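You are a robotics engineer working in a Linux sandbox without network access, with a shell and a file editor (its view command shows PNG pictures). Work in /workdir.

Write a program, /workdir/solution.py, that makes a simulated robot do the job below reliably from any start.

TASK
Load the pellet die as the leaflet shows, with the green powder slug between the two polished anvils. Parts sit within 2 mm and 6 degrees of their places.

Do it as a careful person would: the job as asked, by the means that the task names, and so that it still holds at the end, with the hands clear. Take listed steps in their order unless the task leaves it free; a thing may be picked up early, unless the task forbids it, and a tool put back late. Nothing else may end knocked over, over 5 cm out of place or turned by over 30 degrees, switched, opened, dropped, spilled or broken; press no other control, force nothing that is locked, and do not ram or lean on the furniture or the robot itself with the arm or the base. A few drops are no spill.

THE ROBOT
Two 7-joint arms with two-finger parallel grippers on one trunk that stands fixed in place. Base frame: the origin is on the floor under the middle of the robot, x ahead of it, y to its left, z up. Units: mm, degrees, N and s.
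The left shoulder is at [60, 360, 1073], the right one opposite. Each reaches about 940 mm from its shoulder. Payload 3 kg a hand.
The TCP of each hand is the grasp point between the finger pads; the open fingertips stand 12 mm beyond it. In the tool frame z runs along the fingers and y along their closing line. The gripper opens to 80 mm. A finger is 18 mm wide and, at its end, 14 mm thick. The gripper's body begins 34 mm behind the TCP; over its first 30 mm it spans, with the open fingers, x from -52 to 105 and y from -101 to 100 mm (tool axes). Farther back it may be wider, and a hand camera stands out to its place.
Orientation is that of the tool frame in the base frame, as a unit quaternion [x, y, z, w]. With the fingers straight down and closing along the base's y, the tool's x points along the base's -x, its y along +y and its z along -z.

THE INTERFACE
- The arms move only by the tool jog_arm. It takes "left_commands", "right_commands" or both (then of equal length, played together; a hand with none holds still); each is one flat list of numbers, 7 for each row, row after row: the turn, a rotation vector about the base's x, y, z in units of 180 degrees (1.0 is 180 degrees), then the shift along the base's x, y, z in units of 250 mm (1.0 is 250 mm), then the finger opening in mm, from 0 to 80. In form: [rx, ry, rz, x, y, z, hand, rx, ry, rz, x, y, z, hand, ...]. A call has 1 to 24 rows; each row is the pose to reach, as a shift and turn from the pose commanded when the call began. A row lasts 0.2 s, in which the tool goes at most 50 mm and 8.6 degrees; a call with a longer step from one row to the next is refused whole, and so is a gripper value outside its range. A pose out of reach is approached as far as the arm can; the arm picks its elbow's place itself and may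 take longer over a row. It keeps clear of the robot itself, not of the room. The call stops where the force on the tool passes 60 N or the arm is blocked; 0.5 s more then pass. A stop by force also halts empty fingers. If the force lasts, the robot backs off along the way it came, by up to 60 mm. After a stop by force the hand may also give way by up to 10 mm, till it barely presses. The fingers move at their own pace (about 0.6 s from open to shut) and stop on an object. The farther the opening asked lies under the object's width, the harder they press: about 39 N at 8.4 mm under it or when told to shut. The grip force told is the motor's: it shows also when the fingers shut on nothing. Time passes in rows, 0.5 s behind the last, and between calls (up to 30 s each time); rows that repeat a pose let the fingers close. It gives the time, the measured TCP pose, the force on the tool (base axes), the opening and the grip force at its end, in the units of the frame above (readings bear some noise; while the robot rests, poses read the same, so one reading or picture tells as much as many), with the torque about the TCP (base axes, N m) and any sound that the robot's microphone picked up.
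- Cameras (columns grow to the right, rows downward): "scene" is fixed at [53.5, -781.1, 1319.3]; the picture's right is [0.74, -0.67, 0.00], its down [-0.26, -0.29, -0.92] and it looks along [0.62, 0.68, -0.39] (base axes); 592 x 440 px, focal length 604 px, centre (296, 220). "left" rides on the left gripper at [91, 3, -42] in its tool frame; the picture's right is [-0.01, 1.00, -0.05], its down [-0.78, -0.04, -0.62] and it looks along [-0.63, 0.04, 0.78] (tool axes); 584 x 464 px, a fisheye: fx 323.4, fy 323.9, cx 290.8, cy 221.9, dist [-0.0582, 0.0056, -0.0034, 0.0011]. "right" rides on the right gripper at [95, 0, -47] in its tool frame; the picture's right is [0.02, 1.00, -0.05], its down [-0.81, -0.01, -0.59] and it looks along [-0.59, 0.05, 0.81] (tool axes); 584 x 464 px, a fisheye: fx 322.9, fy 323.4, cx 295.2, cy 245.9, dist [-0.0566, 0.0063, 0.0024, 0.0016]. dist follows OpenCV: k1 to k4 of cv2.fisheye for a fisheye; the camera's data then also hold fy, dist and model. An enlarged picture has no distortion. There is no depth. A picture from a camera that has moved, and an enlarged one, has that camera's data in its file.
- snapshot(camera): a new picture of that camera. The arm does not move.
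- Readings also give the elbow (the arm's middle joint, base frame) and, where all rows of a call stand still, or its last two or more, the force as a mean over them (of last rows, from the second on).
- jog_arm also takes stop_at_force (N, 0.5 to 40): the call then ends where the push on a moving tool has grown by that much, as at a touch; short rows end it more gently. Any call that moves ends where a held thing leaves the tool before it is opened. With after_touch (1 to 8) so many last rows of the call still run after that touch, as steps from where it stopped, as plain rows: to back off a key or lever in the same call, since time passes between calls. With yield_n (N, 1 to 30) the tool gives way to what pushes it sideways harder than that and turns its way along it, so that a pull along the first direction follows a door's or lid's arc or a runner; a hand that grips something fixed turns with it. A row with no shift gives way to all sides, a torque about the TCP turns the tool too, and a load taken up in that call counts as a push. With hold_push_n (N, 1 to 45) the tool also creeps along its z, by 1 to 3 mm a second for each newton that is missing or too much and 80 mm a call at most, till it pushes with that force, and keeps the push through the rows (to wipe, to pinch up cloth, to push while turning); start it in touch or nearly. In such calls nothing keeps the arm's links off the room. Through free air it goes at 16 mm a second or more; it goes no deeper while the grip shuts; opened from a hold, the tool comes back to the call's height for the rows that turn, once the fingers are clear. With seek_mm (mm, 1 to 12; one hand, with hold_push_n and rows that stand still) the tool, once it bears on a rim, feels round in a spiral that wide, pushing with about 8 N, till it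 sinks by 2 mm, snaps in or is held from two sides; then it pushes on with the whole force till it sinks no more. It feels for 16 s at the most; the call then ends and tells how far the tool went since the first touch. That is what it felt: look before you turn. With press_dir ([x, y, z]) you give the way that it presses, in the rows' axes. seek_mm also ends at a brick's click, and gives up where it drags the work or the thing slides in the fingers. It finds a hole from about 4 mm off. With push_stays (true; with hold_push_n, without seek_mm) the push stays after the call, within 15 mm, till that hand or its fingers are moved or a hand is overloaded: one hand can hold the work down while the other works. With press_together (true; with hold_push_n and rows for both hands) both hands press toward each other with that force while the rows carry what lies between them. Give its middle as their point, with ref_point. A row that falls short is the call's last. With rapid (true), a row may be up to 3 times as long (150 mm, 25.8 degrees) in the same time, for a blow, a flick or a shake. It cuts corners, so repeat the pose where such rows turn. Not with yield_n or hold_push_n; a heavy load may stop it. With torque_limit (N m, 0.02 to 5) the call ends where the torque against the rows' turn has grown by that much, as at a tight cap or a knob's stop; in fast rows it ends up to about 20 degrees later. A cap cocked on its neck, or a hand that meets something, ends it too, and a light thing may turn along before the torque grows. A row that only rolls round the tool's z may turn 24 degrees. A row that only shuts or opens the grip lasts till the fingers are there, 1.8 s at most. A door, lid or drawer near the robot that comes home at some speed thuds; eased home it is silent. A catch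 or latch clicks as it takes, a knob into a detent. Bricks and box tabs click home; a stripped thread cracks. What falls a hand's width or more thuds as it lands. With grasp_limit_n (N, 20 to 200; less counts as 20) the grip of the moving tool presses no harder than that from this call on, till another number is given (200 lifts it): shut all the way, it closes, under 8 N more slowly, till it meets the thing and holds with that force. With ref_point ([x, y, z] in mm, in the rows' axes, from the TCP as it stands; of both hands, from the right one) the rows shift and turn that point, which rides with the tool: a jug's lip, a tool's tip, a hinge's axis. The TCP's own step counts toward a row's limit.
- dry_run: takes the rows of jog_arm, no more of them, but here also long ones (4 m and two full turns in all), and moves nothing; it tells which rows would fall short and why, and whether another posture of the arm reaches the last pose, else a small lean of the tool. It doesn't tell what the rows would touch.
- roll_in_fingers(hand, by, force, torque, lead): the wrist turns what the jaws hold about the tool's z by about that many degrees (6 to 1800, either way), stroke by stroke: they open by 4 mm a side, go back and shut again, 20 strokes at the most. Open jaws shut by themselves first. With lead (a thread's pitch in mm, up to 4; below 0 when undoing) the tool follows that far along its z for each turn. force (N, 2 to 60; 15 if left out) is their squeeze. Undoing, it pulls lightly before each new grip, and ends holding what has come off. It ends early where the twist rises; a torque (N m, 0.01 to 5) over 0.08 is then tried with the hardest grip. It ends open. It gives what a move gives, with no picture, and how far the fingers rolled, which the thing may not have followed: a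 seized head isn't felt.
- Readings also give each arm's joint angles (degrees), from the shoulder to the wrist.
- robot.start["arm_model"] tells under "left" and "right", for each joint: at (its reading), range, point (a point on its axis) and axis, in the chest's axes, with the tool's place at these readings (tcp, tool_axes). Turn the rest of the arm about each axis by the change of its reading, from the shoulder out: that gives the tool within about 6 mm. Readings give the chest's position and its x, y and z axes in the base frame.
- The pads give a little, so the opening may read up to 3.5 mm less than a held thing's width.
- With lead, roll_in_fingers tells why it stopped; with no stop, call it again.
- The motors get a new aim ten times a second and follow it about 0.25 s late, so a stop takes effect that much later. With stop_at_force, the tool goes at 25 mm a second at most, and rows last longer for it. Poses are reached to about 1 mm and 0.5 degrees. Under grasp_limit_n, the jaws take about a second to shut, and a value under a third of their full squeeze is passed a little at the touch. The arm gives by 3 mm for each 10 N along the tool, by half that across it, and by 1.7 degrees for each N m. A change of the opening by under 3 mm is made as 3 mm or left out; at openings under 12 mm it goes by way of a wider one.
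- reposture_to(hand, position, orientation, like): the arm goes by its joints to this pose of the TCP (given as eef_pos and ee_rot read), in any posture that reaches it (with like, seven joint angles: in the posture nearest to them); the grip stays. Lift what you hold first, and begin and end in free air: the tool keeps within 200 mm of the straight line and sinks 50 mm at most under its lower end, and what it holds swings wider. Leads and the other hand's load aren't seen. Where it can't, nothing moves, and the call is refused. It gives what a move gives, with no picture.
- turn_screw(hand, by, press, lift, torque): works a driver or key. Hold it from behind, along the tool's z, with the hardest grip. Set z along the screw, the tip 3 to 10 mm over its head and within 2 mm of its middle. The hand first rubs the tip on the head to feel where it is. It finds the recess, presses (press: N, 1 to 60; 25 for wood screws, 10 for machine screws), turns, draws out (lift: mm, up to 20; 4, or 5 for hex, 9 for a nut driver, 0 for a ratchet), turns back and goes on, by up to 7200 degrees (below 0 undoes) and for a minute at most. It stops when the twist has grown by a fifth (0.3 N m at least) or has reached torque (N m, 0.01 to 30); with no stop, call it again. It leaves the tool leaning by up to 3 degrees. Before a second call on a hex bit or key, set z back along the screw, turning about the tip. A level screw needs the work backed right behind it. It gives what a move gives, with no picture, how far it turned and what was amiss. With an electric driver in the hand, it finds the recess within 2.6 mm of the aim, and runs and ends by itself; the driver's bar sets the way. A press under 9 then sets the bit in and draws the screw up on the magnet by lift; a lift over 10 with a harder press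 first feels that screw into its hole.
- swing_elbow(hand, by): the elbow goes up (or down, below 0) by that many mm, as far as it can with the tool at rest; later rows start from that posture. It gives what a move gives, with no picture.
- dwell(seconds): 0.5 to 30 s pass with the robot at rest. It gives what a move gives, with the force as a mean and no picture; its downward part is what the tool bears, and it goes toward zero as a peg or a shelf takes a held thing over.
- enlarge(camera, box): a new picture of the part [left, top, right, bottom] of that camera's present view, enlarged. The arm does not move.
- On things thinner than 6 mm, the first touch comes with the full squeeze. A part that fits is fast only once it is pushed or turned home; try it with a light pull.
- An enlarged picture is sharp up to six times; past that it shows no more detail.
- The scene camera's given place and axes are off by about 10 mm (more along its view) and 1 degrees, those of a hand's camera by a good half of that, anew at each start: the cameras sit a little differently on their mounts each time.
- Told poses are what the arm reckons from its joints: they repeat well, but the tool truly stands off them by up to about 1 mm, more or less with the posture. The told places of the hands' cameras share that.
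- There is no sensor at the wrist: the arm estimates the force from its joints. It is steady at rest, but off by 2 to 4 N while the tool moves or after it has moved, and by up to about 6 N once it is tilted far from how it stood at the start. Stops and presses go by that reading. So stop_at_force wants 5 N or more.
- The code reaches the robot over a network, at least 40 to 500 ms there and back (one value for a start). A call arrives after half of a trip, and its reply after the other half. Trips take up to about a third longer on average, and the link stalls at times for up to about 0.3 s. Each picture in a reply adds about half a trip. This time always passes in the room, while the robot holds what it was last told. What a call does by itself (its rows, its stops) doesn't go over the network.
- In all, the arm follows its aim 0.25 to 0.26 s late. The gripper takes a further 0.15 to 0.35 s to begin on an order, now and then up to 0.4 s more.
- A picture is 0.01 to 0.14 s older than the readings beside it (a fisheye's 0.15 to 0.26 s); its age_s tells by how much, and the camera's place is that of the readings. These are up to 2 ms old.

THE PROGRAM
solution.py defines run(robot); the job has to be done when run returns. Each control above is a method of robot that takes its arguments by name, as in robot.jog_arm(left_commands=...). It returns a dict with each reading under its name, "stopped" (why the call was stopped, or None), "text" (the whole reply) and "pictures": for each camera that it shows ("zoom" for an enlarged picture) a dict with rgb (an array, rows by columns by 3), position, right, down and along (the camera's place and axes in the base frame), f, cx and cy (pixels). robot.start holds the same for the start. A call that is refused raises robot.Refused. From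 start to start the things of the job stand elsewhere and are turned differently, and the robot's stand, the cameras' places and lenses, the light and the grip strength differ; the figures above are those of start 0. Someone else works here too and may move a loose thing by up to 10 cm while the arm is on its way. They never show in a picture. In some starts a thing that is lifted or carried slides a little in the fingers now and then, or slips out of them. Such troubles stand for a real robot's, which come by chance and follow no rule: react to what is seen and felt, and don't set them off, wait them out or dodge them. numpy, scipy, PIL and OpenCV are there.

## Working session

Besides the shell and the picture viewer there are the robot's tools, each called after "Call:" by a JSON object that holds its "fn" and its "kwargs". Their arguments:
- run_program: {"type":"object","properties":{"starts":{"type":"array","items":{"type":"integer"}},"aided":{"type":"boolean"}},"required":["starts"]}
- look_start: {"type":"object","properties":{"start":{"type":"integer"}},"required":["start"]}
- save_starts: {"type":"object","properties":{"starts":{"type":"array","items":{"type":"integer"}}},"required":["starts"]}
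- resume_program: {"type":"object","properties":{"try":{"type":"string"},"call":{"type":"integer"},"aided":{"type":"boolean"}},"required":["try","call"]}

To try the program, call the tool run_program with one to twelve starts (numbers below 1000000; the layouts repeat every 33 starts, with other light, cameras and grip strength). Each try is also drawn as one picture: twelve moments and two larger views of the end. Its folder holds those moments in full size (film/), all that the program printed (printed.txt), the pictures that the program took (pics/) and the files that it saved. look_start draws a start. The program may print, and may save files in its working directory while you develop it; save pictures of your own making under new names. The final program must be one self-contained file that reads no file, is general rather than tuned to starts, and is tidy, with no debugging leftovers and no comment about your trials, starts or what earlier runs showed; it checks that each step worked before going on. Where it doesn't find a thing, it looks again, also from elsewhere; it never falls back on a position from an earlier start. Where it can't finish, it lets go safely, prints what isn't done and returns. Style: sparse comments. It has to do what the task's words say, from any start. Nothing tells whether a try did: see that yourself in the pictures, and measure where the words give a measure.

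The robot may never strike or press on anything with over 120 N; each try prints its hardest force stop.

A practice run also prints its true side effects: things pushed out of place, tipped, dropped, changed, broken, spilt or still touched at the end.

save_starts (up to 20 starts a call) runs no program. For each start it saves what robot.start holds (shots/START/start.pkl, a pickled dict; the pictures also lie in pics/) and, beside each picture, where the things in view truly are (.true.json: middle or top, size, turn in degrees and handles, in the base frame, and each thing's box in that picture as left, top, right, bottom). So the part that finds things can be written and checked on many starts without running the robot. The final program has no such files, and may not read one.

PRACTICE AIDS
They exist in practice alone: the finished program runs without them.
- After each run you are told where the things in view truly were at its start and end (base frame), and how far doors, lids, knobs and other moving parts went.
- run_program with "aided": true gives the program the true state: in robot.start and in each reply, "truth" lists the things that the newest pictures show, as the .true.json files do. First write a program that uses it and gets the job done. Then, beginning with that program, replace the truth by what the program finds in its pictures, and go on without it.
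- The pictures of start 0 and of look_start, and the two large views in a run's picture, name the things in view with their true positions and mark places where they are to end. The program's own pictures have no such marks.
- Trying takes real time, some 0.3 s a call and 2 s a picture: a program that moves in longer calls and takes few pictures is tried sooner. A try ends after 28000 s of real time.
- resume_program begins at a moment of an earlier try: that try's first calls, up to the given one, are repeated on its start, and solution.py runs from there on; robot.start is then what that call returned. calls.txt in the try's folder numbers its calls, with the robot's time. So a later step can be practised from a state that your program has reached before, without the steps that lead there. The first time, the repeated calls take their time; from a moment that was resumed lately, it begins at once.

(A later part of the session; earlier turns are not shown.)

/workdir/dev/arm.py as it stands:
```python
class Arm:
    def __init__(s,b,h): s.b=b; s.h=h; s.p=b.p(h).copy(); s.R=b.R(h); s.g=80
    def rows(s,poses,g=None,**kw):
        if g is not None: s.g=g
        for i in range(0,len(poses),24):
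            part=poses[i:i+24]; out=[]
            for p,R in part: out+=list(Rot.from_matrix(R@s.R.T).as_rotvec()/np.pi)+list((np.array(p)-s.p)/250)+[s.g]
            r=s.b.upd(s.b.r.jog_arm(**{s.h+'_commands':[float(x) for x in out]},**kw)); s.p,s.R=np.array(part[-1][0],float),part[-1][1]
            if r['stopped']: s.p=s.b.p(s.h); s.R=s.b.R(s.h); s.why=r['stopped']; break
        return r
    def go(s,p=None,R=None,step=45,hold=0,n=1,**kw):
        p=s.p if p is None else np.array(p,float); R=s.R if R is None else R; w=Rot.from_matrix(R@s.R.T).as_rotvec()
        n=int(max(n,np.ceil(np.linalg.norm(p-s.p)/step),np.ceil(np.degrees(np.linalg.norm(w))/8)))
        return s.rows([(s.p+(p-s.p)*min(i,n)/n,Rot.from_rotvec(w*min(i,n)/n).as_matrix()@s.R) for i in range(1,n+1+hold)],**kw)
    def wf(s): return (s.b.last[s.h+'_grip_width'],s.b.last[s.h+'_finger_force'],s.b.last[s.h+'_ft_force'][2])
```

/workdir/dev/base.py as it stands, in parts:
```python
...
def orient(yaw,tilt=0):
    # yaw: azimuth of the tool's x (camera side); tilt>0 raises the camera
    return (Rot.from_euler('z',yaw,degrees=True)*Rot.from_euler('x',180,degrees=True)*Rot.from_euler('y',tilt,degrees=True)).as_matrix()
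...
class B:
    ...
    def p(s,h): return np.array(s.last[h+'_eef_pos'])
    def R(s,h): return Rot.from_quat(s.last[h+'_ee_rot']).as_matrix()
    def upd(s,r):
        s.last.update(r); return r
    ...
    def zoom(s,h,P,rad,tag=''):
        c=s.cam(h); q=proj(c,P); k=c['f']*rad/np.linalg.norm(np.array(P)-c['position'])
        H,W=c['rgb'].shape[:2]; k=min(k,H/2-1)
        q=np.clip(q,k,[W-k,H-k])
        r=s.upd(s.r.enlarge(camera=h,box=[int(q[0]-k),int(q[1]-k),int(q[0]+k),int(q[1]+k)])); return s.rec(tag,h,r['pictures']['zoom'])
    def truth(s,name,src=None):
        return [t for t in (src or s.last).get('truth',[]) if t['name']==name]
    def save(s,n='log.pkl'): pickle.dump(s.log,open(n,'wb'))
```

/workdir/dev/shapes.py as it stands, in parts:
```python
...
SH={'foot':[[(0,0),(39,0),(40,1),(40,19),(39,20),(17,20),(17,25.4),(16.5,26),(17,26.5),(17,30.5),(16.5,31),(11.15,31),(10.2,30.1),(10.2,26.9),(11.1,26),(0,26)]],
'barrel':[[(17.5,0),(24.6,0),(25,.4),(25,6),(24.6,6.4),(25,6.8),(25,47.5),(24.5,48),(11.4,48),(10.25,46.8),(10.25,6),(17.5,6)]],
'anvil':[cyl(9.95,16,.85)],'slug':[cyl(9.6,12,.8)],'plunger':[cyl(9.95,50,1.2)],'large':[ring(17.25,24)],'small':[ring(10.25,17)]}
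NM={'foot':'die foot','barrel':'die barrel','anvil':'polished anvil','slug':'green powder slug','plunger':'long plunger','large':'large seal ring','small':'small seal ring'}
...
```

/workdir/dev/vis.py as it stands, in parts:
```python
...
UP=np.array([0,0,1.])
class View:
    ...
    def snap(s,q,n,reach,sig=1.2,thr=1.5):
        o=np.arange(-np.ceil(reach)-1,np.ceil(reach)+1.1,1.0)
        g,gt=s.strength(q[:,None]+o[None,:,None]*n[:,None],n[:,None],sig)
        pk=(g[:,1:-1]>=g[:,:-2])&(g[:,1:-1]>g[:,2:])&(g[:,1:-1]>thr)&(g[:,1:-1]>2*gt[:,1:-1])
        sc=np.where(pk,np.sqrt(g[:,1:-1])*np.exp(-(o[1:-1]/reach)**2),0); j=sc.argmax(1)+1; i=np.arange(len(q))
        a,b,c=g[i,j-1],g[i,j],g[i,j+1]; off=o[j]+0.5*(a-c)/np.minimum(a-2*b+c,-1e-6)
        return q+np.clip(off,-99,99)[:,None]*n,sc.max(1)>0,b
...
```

```bash
cd /workdir && cat > dev/exp10.py <<'E'
np.set_printoptions(precision=1,suppress=True,linewidth=170)
def run(robot):
    b=B(robot)
    try: go(b,robot)
    finally: pass
def go(b,robot):
    h='left'; a=Arm(b,h); o=Arm(b,'right'); o.go([300,-550,1200]); f=open('out.txt','w')
    def say(*x): print(*x,file=f,flush=True)
    T=lambda n,i=0:b.truth(NM[n],robot.start)[i]
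    k=np.mean([T('plunger')['size'][2]/50,T('barrel')['size'][2]/48,T('barrel')['size'][0]/50,T('large')['size'][0]/48,T('small')['size'][0]/34])
    def tr(n):
        b.snap(h); t=b.truth(NM[n]); return np.array(t[0]['centre']),t[0]['tilt'],t[0]['yaw']
    def feel(m=4):
        out=[]
        for i in range(m): b.upd(robot.dwell(seconds=.5)); out.append('%.1f/%.1f'%a.wf()[:2])
        return ' '.join(out)
    rng=np.random.default_rng(1)
    for n,y0 in (('large',180),('small',100)):
        c0=np.array(T(n)['centre']); r=max(r for r,z in SH[n][0])*k; g=round(2*r*.966); done=0
        a.go(np.r_[a.p[:2],1000]); a.go(c0+UP*120,orient(y0),g=round(2*r+8)); t=tr(n)
        for i in range(26):
            c=np.r_[t[0][:2],c0[2]-2.5*k]; dy=rng.uniform(-6,6); R=orient(y0+(t[2]+15-y0+15)%30-15+dy); tip=-3
            a.go(c+UP*22,R,g=round(2*r+8)); a.go(c+UP*(12+tip),R,hold=1); a.go(g=g,hold=3); w=a.wf()[:2]; g0=g
            g+=-1 if w[1]<.3 else (1 if 30>w[1]>5 else 0)
            if not .25<w[1]<5: say(n,'dy %.0f'%dy,g0,w); a.go(g=round(2*r+8),hold=3); continue
            r1=a.go(a.p+UP*7,step=1); t=tr(n); d=lambda:'[%.0f %d]'%(t[0][2]-b.p(h)[2]+12,t[1]); msg=[n,'dy %.0f'%dy,g0,w,'S' if r1['stopped'] else '',d()]
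            if t[0][2]-c0[2]>2:
                msg+=[feel()]; p=a.p.copy(); a.rows([(p+UP*(j%6<3)*8,R) for j in range(24)]); t=tr(n); msg+=[d()]
                for dg in (3,6,0):
                    if t[0][2]-c0[2]>2: a.go(g=g0-dg,hold=3); msg+=['| -%d'%dg,feel(3)]; a.rows([(p+UP*(j%6<3)*8,R) for j in range(24)]); t=tr(n); msg+=[d()]
                if t[0][2]-c0[2]>2: a.go(a.p+np.r_[c0[:2]-t[0][:2],0]); a.go(a.p-UP*(t[0][2]-c0[2]+.5),step=1,hold=2); msg+=['| down',feel(2)]
                done+=1
            say(*msg); a.go(g=round(2*r+8),hold=3); a.go(a.p+UP*10); t=tr(n)
            if done>=7: break
E
cat dev/base.py dev/vis.py dev/shapes.py dev/arm.py dev/exp10.py > solution.py
```

```text
(no output)
```

Call:
{"fn": "run_program", "kwargs": {"starts": [9], "aided": true}}

```text
start 9: the program ran to its end; ended at 494 s after 383 calls; force stops 0; side effects: die board hangs over the edge; the hand isn't clear of die collar; picture: runs/018_start9/film.png
truly, at the start (base frame, mm): die foot middle [621.0, -174.0, 868.0], turned 130.0 degrees; large seal ring middle [652.0, 180.0, 873.0], turned 174.0 degrees; polished anvil middle [618.0, 32.0, 870.0], turned -126.0 degrees; die barrel middle [717.0, 155.0, 887.0], turned -137.0 degrees; green powder slug middle [705.0, 49.0, 868.0], turned 14.0 degrees; polished anvil middle [637.0, -25.0, 870.0], turned 162.0 degrees; long plunger middle [717.0, -24.0, 888.0], turned 69.0 degrees; small seal ring middle [642.0, 103.0, 873.0], turned -4.0 degrees; die parts board middle [682.0, 70.0, 863.0], turned -97.0 degrees; die leaflet middle [669.0, -470.0, 984.0], turned -95.0 degrees; chalk suspension tube middle [850.0, -326.0, 904.0], turned -96.0 degrees; chalk suspension tube middle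 [841.0, -401.0, 904.0], turned -96.0 degrees
truly, at the end (base frame, mm): die foot middle [621.0, -174.0, 868.0], turned 130.0 degrees; large seal ring middle [593.0, 198.0, 873.0], turned 165.0 degrees; polished anvil middle [585.0, 38.0, 870.0], turned -121.0 degrees; die barrel middle [689.0, 163.0, 887.0], turned -137.0 degrees; green powder slug middle [659.0, 59.0, 868.0], turned 17.0 degrees; polished anvil middle [601.0, -20.0, 870.0], turned 165.0 degrees; long plunger middle [686.0, -15.0, 888.0], turned 72.0 degrees; small seal ring middle [574.0, 111.0, 872.0], turned -8.0 degrees; die parts board middle [624.0, 80.0, 863.0], turned -94.0 degrees; main bench first top drawer middle [780.0, -46.0, 679.0], slid to 0.0 (shut 0.0, open 370.0); balance tare button middle [920.0, 17.0, 900.0], slid to -0.0 (shut 0.0, open 3.0); balance power switch middle [934.0, 152.0, 900.0], turned to -7.0 degrees (shut -7.0, open 7.0); glass rod middle [836.0, -138.0, 855.0], turned -96.0 degrees; hot plate stirrer heat dial middle [890.0, -123.0, 907.0], turned to 82.9 degrees (shut 0.0, open 240.0); hot plate stirrer power switch middle [886.0, -174.0, 899.0], turned to -7.0 degrees (shut -7.0, open 7.0); main bench first upper drawer middle [780.0, -46.0, 518.0], slid to 0.0 (shut 0.0, open 370.0)
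truly, parts that move: balance power switch turns from -7 (shut) to 7 (open) degrees: -7 at the start, -7 to -7 on the way, -7 at the end; balance tare button slides from 0 (shut) to 3 (open) mm: -0 at the start, -0 to -0 on the way, -0 at the end; hot plate stirrer heat dial turns from 0 (shut) to 240 (open) degrees: 82.9 at the start, 82.9 to 82.9 on the way, 82.9 at the end; main bench first top drawer slides from 0 (shut) to 370 (open) mm: 0 at the start, 0 to 0 on the way, 0 at the end; balance pan slides from -1 (shut) to 6 (open) mm: 0 at the start, 0 to 0 on the way, 0 at the end; hot plate stirrer power switch turns from -7 (shut) to 7 (open) degrees: -7 at the start, -7 to -7 on the way, -7 at the end; main bench first upper drawer slides from 0 (shut) to 370 (open) mm: 0 at the start, 0 to 0 on the way, 0 at the end; hot plate stirrer speed dial turns from 0 (shut) to 240 (open) degrees: 178.1 at the start, 178.1 to 178.1 on the way, 178.1 at the end
```

```bash
cd /workdir && cat runs/018_start9/out.txt
```

```text
large dy 0 48 (48.0, 0.7)  [4 3] 48.0/0.0 48.0/0.4 48.0/0.2 48.0/0.3 [3 3] | -3 46.0/0.0 46.0/0.1 46.0/0.0 [-1 11]
large dy 5 48 (48.4, 0.8)  [6 13] 48.2/0.0 48.2/0.0 48.2/0.8 48.2/0.3 [6 13] | -3 45.2/0.1 45.2/0.0 45.2/0.0 [-0 14]
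large dy -4 48 (48.6, 0.9)  [1 9]
large dy 5 48 (48.2, 1.2)  [9 12] 48.2/0.6 48.2/0.0 48.2/0.5 48.2/0.2 [8 12] | -3 45.2/0.1 45.2/0.0 45.2/0.1 [0 12]
large dy -2 48 (48.8, 0.6)  [0 9]
large dy -1 48 (48.4, 0.5)  [-0 10]
large dy 4 48 (48.6, 1.0)  [7 9] 48.4/0.2 48.4/0.5 48.4/0.2 48.4/0.4 [7 9] | -3 45.6/0.0 45.6/0.0 45.6/0.0 [-1 12]
large dy -1 48 (48.2, 1.2)  [5 9] 47.6/0.5 47.6/0.1 47.6/0.6 47.6/0.3 [5 9] | -3 45.8/0.0 45.8/0.0 45.8/0.0 [-0 11]
large dy 1 48 (48.4, 1.6)  [6 9] 48.0/0.7 48.0/0.8 48.0/0.7 48.0/0.0 [6 9] | -3 45.2/0.1 45.2/0.1 45.2/0.0 [-0 12]
large dy -6 48 (48.8, 1.6)  [6 12] 48.2/0.8 48.2/1.0 48.2/0.4 48.2/0.5 [6 12] | -3 45.4/0.0 45.4/0.1 45.4/0.0 [-0 19]
small dy 3 34 (34.4, 0.0)
small dy 0 33 (33.8, 4.8) S [4 1]
small dy -2 33 (34.0, 5.0)
small dy 3 33 (34.0, 7.2)
small dy -2 34 (34.2, 0.6)  [6 0] 34.2/0.4 34.2/0.0 34.2/0.1 34.2/0.8 [5 0] | -3 29.8/0.1 29.8/0.1 29.8/0.1 [-3 0]
small dy -1 34 (34.0, 0.3)  [6 0] 34.0/0.7 34.0/0.6 34.0/0.5 34.0/0.5 [5 0] | -3 29.8/2.9 29.6/1.8 29.6/1.5 [-3 0]
small dy -4 34 (34.4, 2.3)  [6 0] 34.4/2.0 34.4/2.0 34.4/1.6 34.4/1.6 [2 0] | -3 31.2/0.0 31.2/0.1 31.2/0.0 [-3 30]
small dy -1 34 (33.8, 0.6)  [-2 30]
small dy -4 34 (34.2, 0.2)
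small dy -3 33 (33.6, 1.1)  [-2 30]
small dy 3 33 (33.2, 1.5)  [-2 30]
small dy -3 33 (33.2, 0.0)
small dy -0 32 (32.0, 0.5)  [-2 30]
small dy 6 32 (32.2, 0.6)  [-2 30]
small dy 6 32 (32.6, 1.1)  [-2 30]
small dy 3 32 (32.0, 0.6)  [-3 30]
small dy 0 32 (32.4, 0.3)  [-2 30]
small dy -3 32 (32.0, 0.5)  [-3 30]
small dy -4 32 (32.2, 0.3)  [-2 30]
small dy 6 32 (32.6, 0.6)  [-3 30]
small dy 0 32 (32.2, 0.3)  [-2 30]
small dy -5 32 (32.2, 1.4)  [-2 30]
small dy 1 32 (31.8, 1.1)  [-2 30]
small dy 3 32 (32.8, 0.2)
small dy 1 31 (34.0, 6.4)
small dy 5 32 (36.0, 10.8)
```

```bash
cd /workdir && cat > dev/exp11.py <<'E'
np.set_printoptions(precision=1,suppress=True,linewidth=170)
def run(robot):
    b=B(robot)
    try: go(b,robot)
    finally: b.save()
def go(b,robot):
    h='left'; a=Arm(b,h); o=Arm(b,'right'); o.go([300,-550,1200]); f=open('out.txt','w')
    def say(*x): print(*x,file=f,flush=True)
    a.go([700,200,1150]); b.snap(h); S=dict(b.last)
    T=lambda n,i=0:b.truth(NM[n],S)[i]
    k=np.mean([T('barrel')['size'][2]/48,T('barrel')['size'][0]/50,T('large')['size'][0]/48,T('small')['size'][0]/34])
    C={n:np.array(T(n)['centre']) for n in('large','small')}; m=C['large']*.45+C['small']*.55
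    a.go(np.r_[m[:2],1000],orient(90),g=0); a.go(m+UP*10); a.go(m-UP*4,step=.7,stop_at_force=6); zb=b.p(h)[2]-12; a.go(m+UP*60)
    n='large'; r=24*k; c=C[n].copy(); c[2]=zb+8*b.truth('die parts board',S)[0]['size'][2]/22
    def tr():
        b.zoom(h,c+UP*3,45); t=b.truth(NM[n])[0]; return np.array(t['centre']),t['tilt'],t['yaw'],b.truth('die parts board')[0]['tilt']
    def d():
        t=tr(); return '[z%.1f t%d y%d b%d %.1f/%.1f]'%(t[0][2]-c[2]-2.5*k,*t[1:],*a.wf()[:2])
    def light():
        g=round(2*r*.966+.4); lifts=0
        for i in range(10):
            t=tr(); c[:2]=t[0][:2]; dy=[0,4,-4,8,-8][i%5]; R=orient(180+(t[2]+30)%30-15+dy)
            a.go(c+UP*22,R,g=round(2*r+8)); a.go(c+UP*12.8,R,hold=1); a.go(g=g,hold=3); w=a.wf()[:2]; g0=g
            g+=-1 if w[1]<.3 else (1 if 30>w[1]>3 else 0)
            if .25<w[1]<3:
                a.go(a.p+UP*7,step=1); s=d(); say('  light',dy,g0,w,s); lifts+=1
                if float(s[2:].split()[0])>4.5: return True
            else: say('  light',dy,g0,w)
            a.go(g=round(2*r+8),hold=3); a.go(c+UP*24)
            if lifts>=2: break
    for y0,under in ((180,2),(90,3),(180,4),(90,5)):
        a.go(c+UP*24,orient(180),g=round(2*r+8))
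        if light(): break
        t=tr(); c[:2]=t[0][:2]; R=orient(y0+(t[2]+15)%30-15); a.go(c+UP*24,R); a.go(c+UP*12.8,R,hold=1); a.go(g=round(2*r-under),hold=3); p0=a.p.copy(); m=c+R[:,1]*(r-1); msg=['pry',y0,under,d()]
        for ang in (2,4,6,8):
            Q=Rot.from_rotvec(R[:,0]*ang,degrees=True).as_matrix(); q=a.go(m+Q@(p0-m),Q@R,n=3,hold=1); msg+=['S' if q['stopped'] else '',d()]
        a.go(g=round(2*r+8),hold=3); a.go(c+UP*24,R); say(*msg,'open',d())
E
cat dev/base.py dev/vis.py dev/shapes.py dev/arm.py dev/exp11.py > solution.py
```

```text
(no output)
```

Call:
{"fn": "run_program", "kwargs": {"starts": [0,7,25,4], "aided": true}}

```text
start 0: the program ran to its end; ended at 203 s after 169 calls; force stops 0; side effects: die seal is still touched; picture: runs/019_start0/film.png
truly, at the start (base frame, mm): die foot middle [674.0, -72.0, 864.0], turned -161.0 degrees; large seal ring middle [661.0, 263.0, 869.0], turned -4.0 degrees; polished anvil middle [629.0, 105.0, 866.0], turned -113.0 degrees; die barrel middle [762.0, 256.0, 881.0], turned 99.0 degrees; green powder slug middle [667.0, 59.0, 864.0], turned -169.0 degrees; polished anvil middle [728.0, 99.0, 866.0], turned -60.0 degrees; long plunger middle [716.0, 31.0, 882.0], turned -51.0 degrees; small seal ring middle [658.0, 180.0, 869.0], turned -7.0 degrees; die leaflet middle [686.0, -392.0, 982.0], turned -90.0 degrees; die parts board middle [700.0, 147.0, 860.0], turned -92.0 degrees; balance power switch middle [907.0, 251.0, 895.0], turned to -7.0 degrees (shut -7.0, open 7.0); balance tare button middle [909.0, 122.0, 896.0], slid to -0.0 (shut 0.0, open 3.0); chalk suspension tube middle [875.0, -228.0, 902.0], turned -90.0 degrees; chalk suspension tube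 middle [876.0, -305.0, 902.0], turned -90.0 degrees; hot plate stirrer speed dial middle [896.0, -123.0, 902.0], turned to 101.3 degrees (shut 0.0, open 240.0)
truly, at the end (base frame, mm): die foot middle [674.0, -72.0, 864.0], turned -161.0 degrees; large seal ring middle [660.0, 263.0, 878.0], turned -2.0 degrees; polished anvil middle [628.0, 105.0, 866.0], turned -113.0 degrees; die barrel middle [760.0, 256.0, 881.0], turned 99.0 degrees; green powder slug middle [667.0, 58.0, 864.0], turned -168.0 degrees; polished anvil middle [728.0, 99.0, 866.0], turned -59.0 degrees; long plunger middle [715.0, 31.0, 882.0], turned -51.0 degrees; small seal ring middle [657.0, 179.0, 869.0], turned -4.0 degrees; die parts board middle [699.0, 147.0, 860.0], turned -92.0 degrees; balance power switch middle [907.0, 251.0, 895.0], turned to -7.0 degrees (shut -7.0, open 7.0); balance tare button middle [909.0, 122.0, 896.0], slid to -0.0 (shut 0.0, open 3.0); main bench first top drawer middle [773.0, 40.0, 677.0], slid to 0.0 (shut 0.0, open 370.0); glass rod middle [839.0, -45.0, 853.0], turned -90.0 degrees; balance middle [1002.0, 186.0, 883.0], turned -90.0 degrees; hot plate stirrer heat dial middle [895.0, -26.0, 902.0], turned to 200.2 degrees (shut 0.0, open 240.0); balance pan middle [1041.0, 187.0, 927.0], slid to -0.0 (shut -1.0, open 6.0)
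truly, parts that move: balance power switch turns from -7 (shut) to 7 (open) degrees: -7 at the start, -7 to -7 on the way, -7 at the end; balance tare button slides from 0 (shut) to 3 (open) mm: -0 at the start, -0 to -0 on the way, -0 at the end; hot plate stirrer speed dial turns from 0 (shut) to 240 (open) degrees: 101.3 at the start, 101.3 to 101.3 on the way, 101.3 at the end; hot plate stirrer heat dial turns from 0 (shut) to 240 (open) degrees: 200.2 at the start, 200.2 to 200.2 on the way, 200.2 at the end; balance pan slides from -1 (shut) to 6 (open) mm: -0 at the start, -0 to -0 on the way, -0 at the end; hot plate stirrer power switch turns from -7 (shut) to 7 (open) degrees: -7 at the start, -7 to -7 on the way, -7 at the end; main bench first top drawer slides from 0 (shut) to 370 (open) mm: 0 at the start, 0 to 0 on the way, 0 at the end

start 7: the program ran to its end; ended at 131 s after 110 calls; force stops 0; side effects: die seal is still touched; picture: runs/019_start7/film.png
truly, at the start (base frame, mm): die foot middle [740.0, -5.0, 874.0], turned 79.0 degrees; large seal ring middle [757.0, 339.0, 881.0], turned 168.0 degrees; polished anvil middle [723.0, 167.0, 878.0], turned -103.0 degrees; die barrel middle [829.0, 342.0, 893.0], turned -18.0 degrees; green powder slug middle [720.0, 93.0, 876.0], turned 24.0 degrees; polished anvil middle [809.0, 149.0, 878.0], turned -62.0 degrees; long plunger middle [807.0, 108.0, 894.0], turned 166.0 degrees; small seal ring middle [743.0, 255.0, 881.0], turned 171.0 degrees; die parts board middle [778.0, 217.0, 871.0], turned -99.0 degrees; balance power switch middle [947.0, 358.0, 910.0], turned to -7.0 degrees (shut -7.0, open 7.0); balance tare button middle [964.0, 216.0, 911.0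], slid to -0.0 (shut 0.0, open 3.0); die leaflet middle [820.0, -295.0, 992.0], turned -86.0 degrees; hot plate stirrer heat dial middle [973.0, 75.0, 912.0], turned to 63.9 degrees (shut 0.0, open 240.0); glass rod middle [918.0, 51.0, 863.0], turned -84.0 degrees
truly, at the end (base frame, mm): die foot middle [740.0, -5.0, 874.0], turned 79.0 degrees; large seal ring middle [754.0, 347.0, 890.0], turned 178.0 degrees; polished anvil middle [722.0, 172.0, 878.0], turned -102.0 degrees; die barrel middle [843.0, 340.0, 893.0], turned -22.0 degrees; green powder slug middle [719.0, 98.0, 876.0], turned 24.0 degrees; polished anvil middle [807.0, 154.0, 878.0], turned -63.0 degrees; long plunger middle [806.0, 111.0, 894.0], turned 167.0 degrees; small seal ring middle [742.0, 263.0, 881.0], turned 171.0 degrees; die parts board middle [776.0, 225.0, 871.0], turned -99.0 degrees; balance power switch middle [947.0, 358.0, 910.0], turned to -7.0 degrees (shut -7.0, open 7.0); balance tare button middle [964.0, 216.0, 911.0], slid to -0.0 (shut 0.0, open 3.0); main bench first top drawer middle [845.0, 129.0, 687.0], slid to 0.0 (shut 0.0, open 370.0); balance middle [1059.0, 297.0, 897.0], turned -84.0 degrees; glass rod middle [918.0, 51.0, 863.0], turned -84.0 degrees; hot plate stirrer heat dial middle [973.0, 75.0, 912.0], turned to 63.9 degrees (shut 0.0, open 240.0); balance pan middle [1101.0, 301.0, 946.0], slid to 0.0 (shut -1.0, open 6.0)
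truly, parts that move: balance power switch turns from -7 (shut) to 7 (open) degrees: -7 at the start, -7 to -7 on the way, -7 at the end; balance tare button slides from 0 (shut) to 3 (open) mm: -0 at the start, -0 to -0 on the way, -0 at the end; hot plate stirrer heat dial turns from 0 (shut) to 240 (open) degrees: 63.9 at the start, 63.9 to 63.9 on the way, 63.9 at the end; hot plate stirrer power switch turns from -7 (shut) to 7 (open) degrees: -7 at the start, -7 to -7 on the way, -7 at the end; hot plate stirrer speed dial turns from 0 (shut) to 240 (open) degrees: 93.3 at the start, 93.3 to 93.3 on the way, 93.3 at the end; balance pan slides from -1 (shut) to 6 (open) mm: 0 at the start, 0 to 0 on the way, 0 at the end; main bench first top drawer slides from 0 (shut) to 370 (open) mm: 0 at the start, 0 to 0 on the way, 0 at the end

start 25: the program ran to its end; ended at 231 s after 176 calls; force stops 0; side effects: die seal is still touched; picture: runs/019_start25/film.png
truly, at the start (base frame, mm): die foot middle [748.0, -158.0, 868.0], turned -2.0 degrees; large seal ring middle [687.0, 171.0, 874.0], turned -165.0 degrees; polished anvil middle [713.0, 27.0, 871.0], turned -33.0 degrees; die barrel middle [752.0, 190.0, 886.0], turned 40.0 degrees; green powder slug middle [797.0, 58.0, 869.0], turned -159.0 degrees; polished anvil middle [738.0, -38.0, 871.0], turned 63.0 degrees; long plunger middle [823.0, 2.0, 887.0], turned -122.0 degrees; small seal ring middle [712.0, 92.0, 874.0], turned -163.0 degrees; die parts board middle [759.0, 74.0, 864.0], turned -73.0 degrees; balance power switch middle [966.0, 202.0, 903.0], turned to -7.0 degrees (shut -7.0, open 7.0); balance tare button middle [974.0, 62.0, 904.0], slid to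 -0.0 (shut 0.0, open 3.0); die leaflet middle [801.0, -456.0, 986.0], turned -91.0 degrees
truly, at the end (base frame, mm): die foot middle [748.0, -158.0, 868.0], turned -2.0 degrees; large seal ring middle [686.0, 167.0, 881.0], turned -163.0 degrees; polished anvil middle [713.0, 24.0, 871.0], turned -33.0 degrees; die barrel middle [753.0, 187.0, 886.0], turned 42.0 degrees; green powder slug middle [797.0, 56.0, 869.0], turned -158.0 degrees; polished anvil middle [739.0, -40.0, 871.0], turned 63.0 degrees; long plunger middle [823.0, 0.0, 887.0], turned -122.0 degrees; small seal ring middle [712.0, 89.0, 874.0], turned -162.0 degrees; die parts board middle [758.0, 71.0, 864.0], turned -72.0 degrees; balance power switch middle [966.0, 202.0, 903.0], turned to -7.0 degrees (shut -7.0, open 7.0); balance tare button middle [974.0, 62.0, 904.0], slid to -0.0 (shut 0.0, open 3.0); main bench first top drawer middle [848.0, -20.0, 681.0], slid to 0.0 (shut 0.0, open 370.0); glass rod middle [917.0, -102.0, 857.0], turned -87.0 degrees; hot plate stirrer heat dial middle [964.0, -77.0, 911.0], turned to 91.3 degrees (shut 0.0, open 240.0); balance middle [1072.0, 136.0, 890.0], turned -87.0 degrees; hot plate stirrer power switch middle [967.0, -129.0, 903.0], turned to -7.0 degrees (shut -7.0, open 7.0)
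truly, parts that move: balance power switch turns from -7 (shut) to 7 (open) degrees: -7 at the start, -7 to -7 on the way, -7 at the end; balance tare button slides from 0 (shut) to 3 (open) mm: -0 at the start, -0 to -0 on the way, -0 at the end; hot plate stirrer heat dial turns from 0 (shut) to 240 (open) degrees: 91.3 at the start, 91.3 to 91.3 on the way, 91.3 at the end; main bench first top drawer slides from 0 (shut) to 370 (open) mm: 0 at the start, 0 to 0 on the way, 0 at the end; hot plate stirrer power switch turns from -7 (shut) to 7 (open) degrees: -7 at the start, -7 to -7 on the way, -7 at the end

start 4: the program ran to its end; ended at 54 s after 40 calls; force stops 0; side effects: die seal is still touched; picture: runs/019_start4/film.png
truly, at the start (base frame, mm): die foot middle [653.0, -202.0, 867.0], turned -56.0 degrees; large seal ring middle [693.0, 114.0, 873.0], turned -179.0 degrees; polished anvil middle [666.0, -33.0, 870.0], turned 48.0 degrees; die barrel middle [761.0, 117.0, 885.0], turned -152.0 degrees; green powder slug middle [783.0, -21.0, 868.0], turned 165.0 degrees; polished anvil middle [683.0, -77.0, 870.0], turned -13.0 degrees; long plunger middle [749.0, -84.0, 886.0], turned 162.0 degrees; small seal ring middle [690.0, 35.0, 873.0], turned -2.0 degrees; die leaflet middle [625.0, -514.0, 985.0], turned -97.0 degrees; die parts board middle [730.0, 3.0, 863.0], turned -92.0 degrees; chalk suspension tube middle [839.0, -384.0, 906.0], turned -97.0 degrees; hot plate stirrer speed dial middle [867.0, -285.0, 908.0], turned to 156.2 degrees (shut 0.0, open 240.0)
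truly, at the end (base frame, mm): die foot middle [653.0, -202.0, 867.0], turned -56.0 degrees; large seal ring middle [693.0, 114.0, 880.0], turned 178.0 degrees; polished anvil middle [666.0, -34.0, 870.0], turned 48.0 degrees; die barrel middle [761.0, 117.0, 885.0], turned -152.0 degrees; green powder slug middle [783.0, -21.0, 868.0], turned 165.0 degrees; polished anvil middle [683.0, -77.0, 870.0], turned -13.0 degrees; long plunger middle [749.0, -84.0, 886.0], turned 163.0 degrees; small seal ring middle [690.0, 35.0, 873.0], turned -2.0 degrees; die parts board middle [730.0, 3.0, 863.0], turned -92.0 degrees; balance power switch middle [932.0, 86.0, 898.0], turned to -7.0 degrees (shut -7.0, open 7.0); balance tare button middle [918.0, -42.0, 899.0], slid to -0.0 (shut 0.0, open 3.0); main bench first top drawer middle [772.0, -106.0, 680.0], slid to 0.0 (shut 0.0, open 370.0); glass rod middle [826.0, -198.0, 856.0], turned -97.0 degrees; hot plate stirrer heat dial middle [879.0, -183.0, 908.0], turned to 190.1 degrees (shut 0.0, open 240.0); balance middle [1018.0, 10.0, 886.0], turned -97.0 degrees; balance pan middle [1056.0, 6.0, 930.0], slid to -0.0 (shut -1.0, open 6.0)
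truly, parts that move: hot plate stirrer speed dial turns from 0 (shut) to 240 (open) degrees: 156.2 at the start, 156.2 to 156.2 on the way, 156.2 at the end; balance power switch turns from -7 (shut) to 7 (open) degrees: -7 at the start, -7 to -7 on the way, -7 at the end; balance tare button slides from 0 (shut) to 3 (open) mm: -0 at the start, -0 to -0 on the way, -0 at the end; hot plate stirrer heat dial turns from 0 (shut) to 240 (open) degrees: 190.1 at the start, 190.1 to 190.1 on the way, 190.1 at the end; hot plate stirrer power switch turns from -7 (shut) to 7 (open) degrees: -7 at the start, -7 to -7 on the way, -7 at the end; main bench first top drawer slides from 0 (shut) to 370 (open) mm: 0 at the start, 0 to 0 on the way, 0 at the end; balance pan slides from -1 (shut) to 6 (open) mm: -0 at the start, -0 to -0 on the way, -0 at the end
```

```bash
cd /workdir && tail -n 40 runs/019_start*/out.txt
```

```text
==> runs/019_start0/out.txt <==
  light 0 45 (45.4, 0.1)
  light 4 44 (43.5, 36.9)
  light -4 44 (44.5, 4.0)
  light 8 45 (45.1, 1.9) [z4.0 t2 y-2 b2 45.4/3.1]
  light -8 45 (45.4, 0.4) [z-0.0 t0 y-2 b0 45.4/0.0]
pry 180 2 [z-0.0 t0 y-2 b0 45.4/4.4]  [z-0.0 t0 y-2 b0 45.4/4.8]  [z-0.0 t1 y-2 b0 45.4/4.3] S [z-0.0 t1 y-2 b0 44.5/0.5]  [z-0.0 t1 y-2 b0 44.2/0.1] open [z-0.0 t1 y-2 b0 54.4/0.1]
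  light 0 45 (45.4, 0.3) [z-0.0 t1 y-2 b0 45.4/0.1]
  light 4 45 (45.4, 0.2)
  light -4 44 (43.8, 37.1)
  light 8 44 (45.1, 5.4)
  light -8 45 (45.4, 1.2) [z-0.0 t1 y-2 b0 45.1/0.0]
pry 90 3 [z-0.0 t1 y-2 b0 45.1/8.0]  [z-0.0 t1 y-2 b0 45.1/8.5]  [z-0.0 t1 y-2 b0 45.1/8.5]  [z-0.0 t1 y-2 b0 43.8/3.4] S [z-0.0 t1 y-2 b0 43.2/1.1] open [z-0.0 t1 y-2 b0 54.1/0.0]
  light 0 45 (45.1, 0.1)
  light 4 44 (44.8, 1.7) [z4.0 t3 y-2 b2 44.8/2.5]
  light -4 44 (44.8, 2.1) [z4.0 t4 y-2 b2 44.8/3.1]
pry 180 4 [z-0.0 t2 y-2 b0 45.1/12.1]  [z2.0 t5 y-2 b0 45.1/12.4]  [z2.0 t7 y-2 b0 45.1/12.2]  [z3.0 t8 y-2 b0 45.1/12.0]  [z3.0 t10 y-3 b0 45.1/12.0] open [z2.0 t3 y-2 b0 54.1/0.0]
  light 0 45 (45.1, 0.0)
  light 4 44 (44.5, 2.4) [z3.0 t3 y-2 b0 44.2/0.8]
  light -4 44 (44.5, 1.0) [z9.0 t1 y-2 b0 44.5/0.5]

==> runs/019_start25/out.txt <==
  light 0 44 (44.0, 0.0)
  light 4 43 (43.5, 3.5)
  light -4 44 (43.7, 1.1) [z1.0 t0 y-163 b0 43.5/0.0]
  light 8 44 (44.0, 3.0)
  light -8 44 (44.3, 1.7) [z1.0 t0 y-163 b0 44.0/0.0]
pry 180 2 [z1.0 t0 y-163 b0 44.3/6.7]  [z1.0 t1 y-163 b0 44.3/6.5]  [z2.0 t2 y-163 b0 44.3/5.7]  [z2.0 t2 y-163 b0 44.3/6.2] S [z2.0 t1 y-162 b0 43.5/0.0] open [z2.0 t1 y-162 b0 53.5/0.0]
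  light 0 44 (44.3, 0.0)
  light 4 43 (42.4, 52.3)
  light -4 43 (43.5, 5.6)
  light 8 44 (44.3, 0.1)
  light -8 43 (42.9, 52.8)
  light 0 43 (43.2, 1.2) [z2.0 t1 y-162 b0 42.9/0.1]
  light 4 43 (43.5, 3.9)
  light -4 44 (43.7, 1.4) [z2.0 t1 y-162 b0 43.5/0.0]
pry 90 3 [z2.0 t1 y-162 b0 44.0/13.3]  [z2.0 t3 y-162 b0 44.0/13.2]  [z2.0 t4 y-162 b0 44.0/12.9]  [z3.0 t5 y-162 b0 44.0/12.5] S [z4.0 t4 y-160 b0 41.6/0.6] open [z2.0 t3 y-162 b0 52.7/0.0]
  light 0 44 (43.5, 0.1)
  light 4 43 (43.5, 4.7)
  light -4 44 (44.3, 0.0)
  light 8 43 (42.9, 52.1)
  light -8 43 (43.7, 5.2)
  light 0 44 (43.7, 0.1)
  light 4 43 (43.5, 3.7)
  light -4 44 (43.5, 1.2) [z8.0 t3 y-163 b0 43.5/1.0]

==> runs/019_start4/out.txt <==
  light 0 44 (43.9, 0.2)
  light 4 43 (44.3, 3.2)
  light -4 44 (44.3, 0.6) [z-0.2 t0 y178 b0 44.3/0.1]
  light 8 44 (44.3, 25.5)
  light -8 45 (44.6, 0.9) [z6.8 t1 y178 b0 44.6/1.1]

==> runs/019_start7/out.txt <==
  light 0 44 (44.2, 0.9) [z-1.2 t0 y171 b0 44.2/0.0]
  light 4 44 (44.5, 1.3) [z2.8 t2 y171 b2 44.2/4.1]
pry 180 2 [z-0.2 t0 y171 b0 44.8/9.0]  [z-0.2 t1 y171 b0 44.8/8.3]  [z-0.2 t1 y171 b0 44.8/8.2]  [z-0.2 t2 y171 b0 44.8/8.5] S [z-0.2 t2 y171 b0 43.1/0.1] open [z-0.2 t2 y171 b0 53.2/0.2]
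  light 0 44 (44.2, 0.2)
  light 4 43 (44.2, 4.9)
  light -4 44 (44.5, 1.4) [z-0.2 t3 y171 b0 44.2/0.1]
  light 8 44 (43.7, 50.7)
  light -8 44 (44.5, 4.7)
  light 0 45 (44.5, 0.4) [z0.8 t6 y173 b0 44.5/0.0]
pry 90 3 [z0.8 t6 y173 b0 44.5/15.7]  [z1.8 t5 y173 b0 44.5/15.6] S [z1.8 t5 y173 b0 43.4/10.6]  [z1.8 t6 y173 b0 44.2/14.4] S [z1.8 t7 y174 b0 43.4/9.6] open [z0.8 t5 y174 b0 52.9/0.2]
  light 0 44 (44.2, 0.0)
  light 4 43 (43.1, 0.7) [z7.8 t3 y178 b0 43.4/1.9]
```

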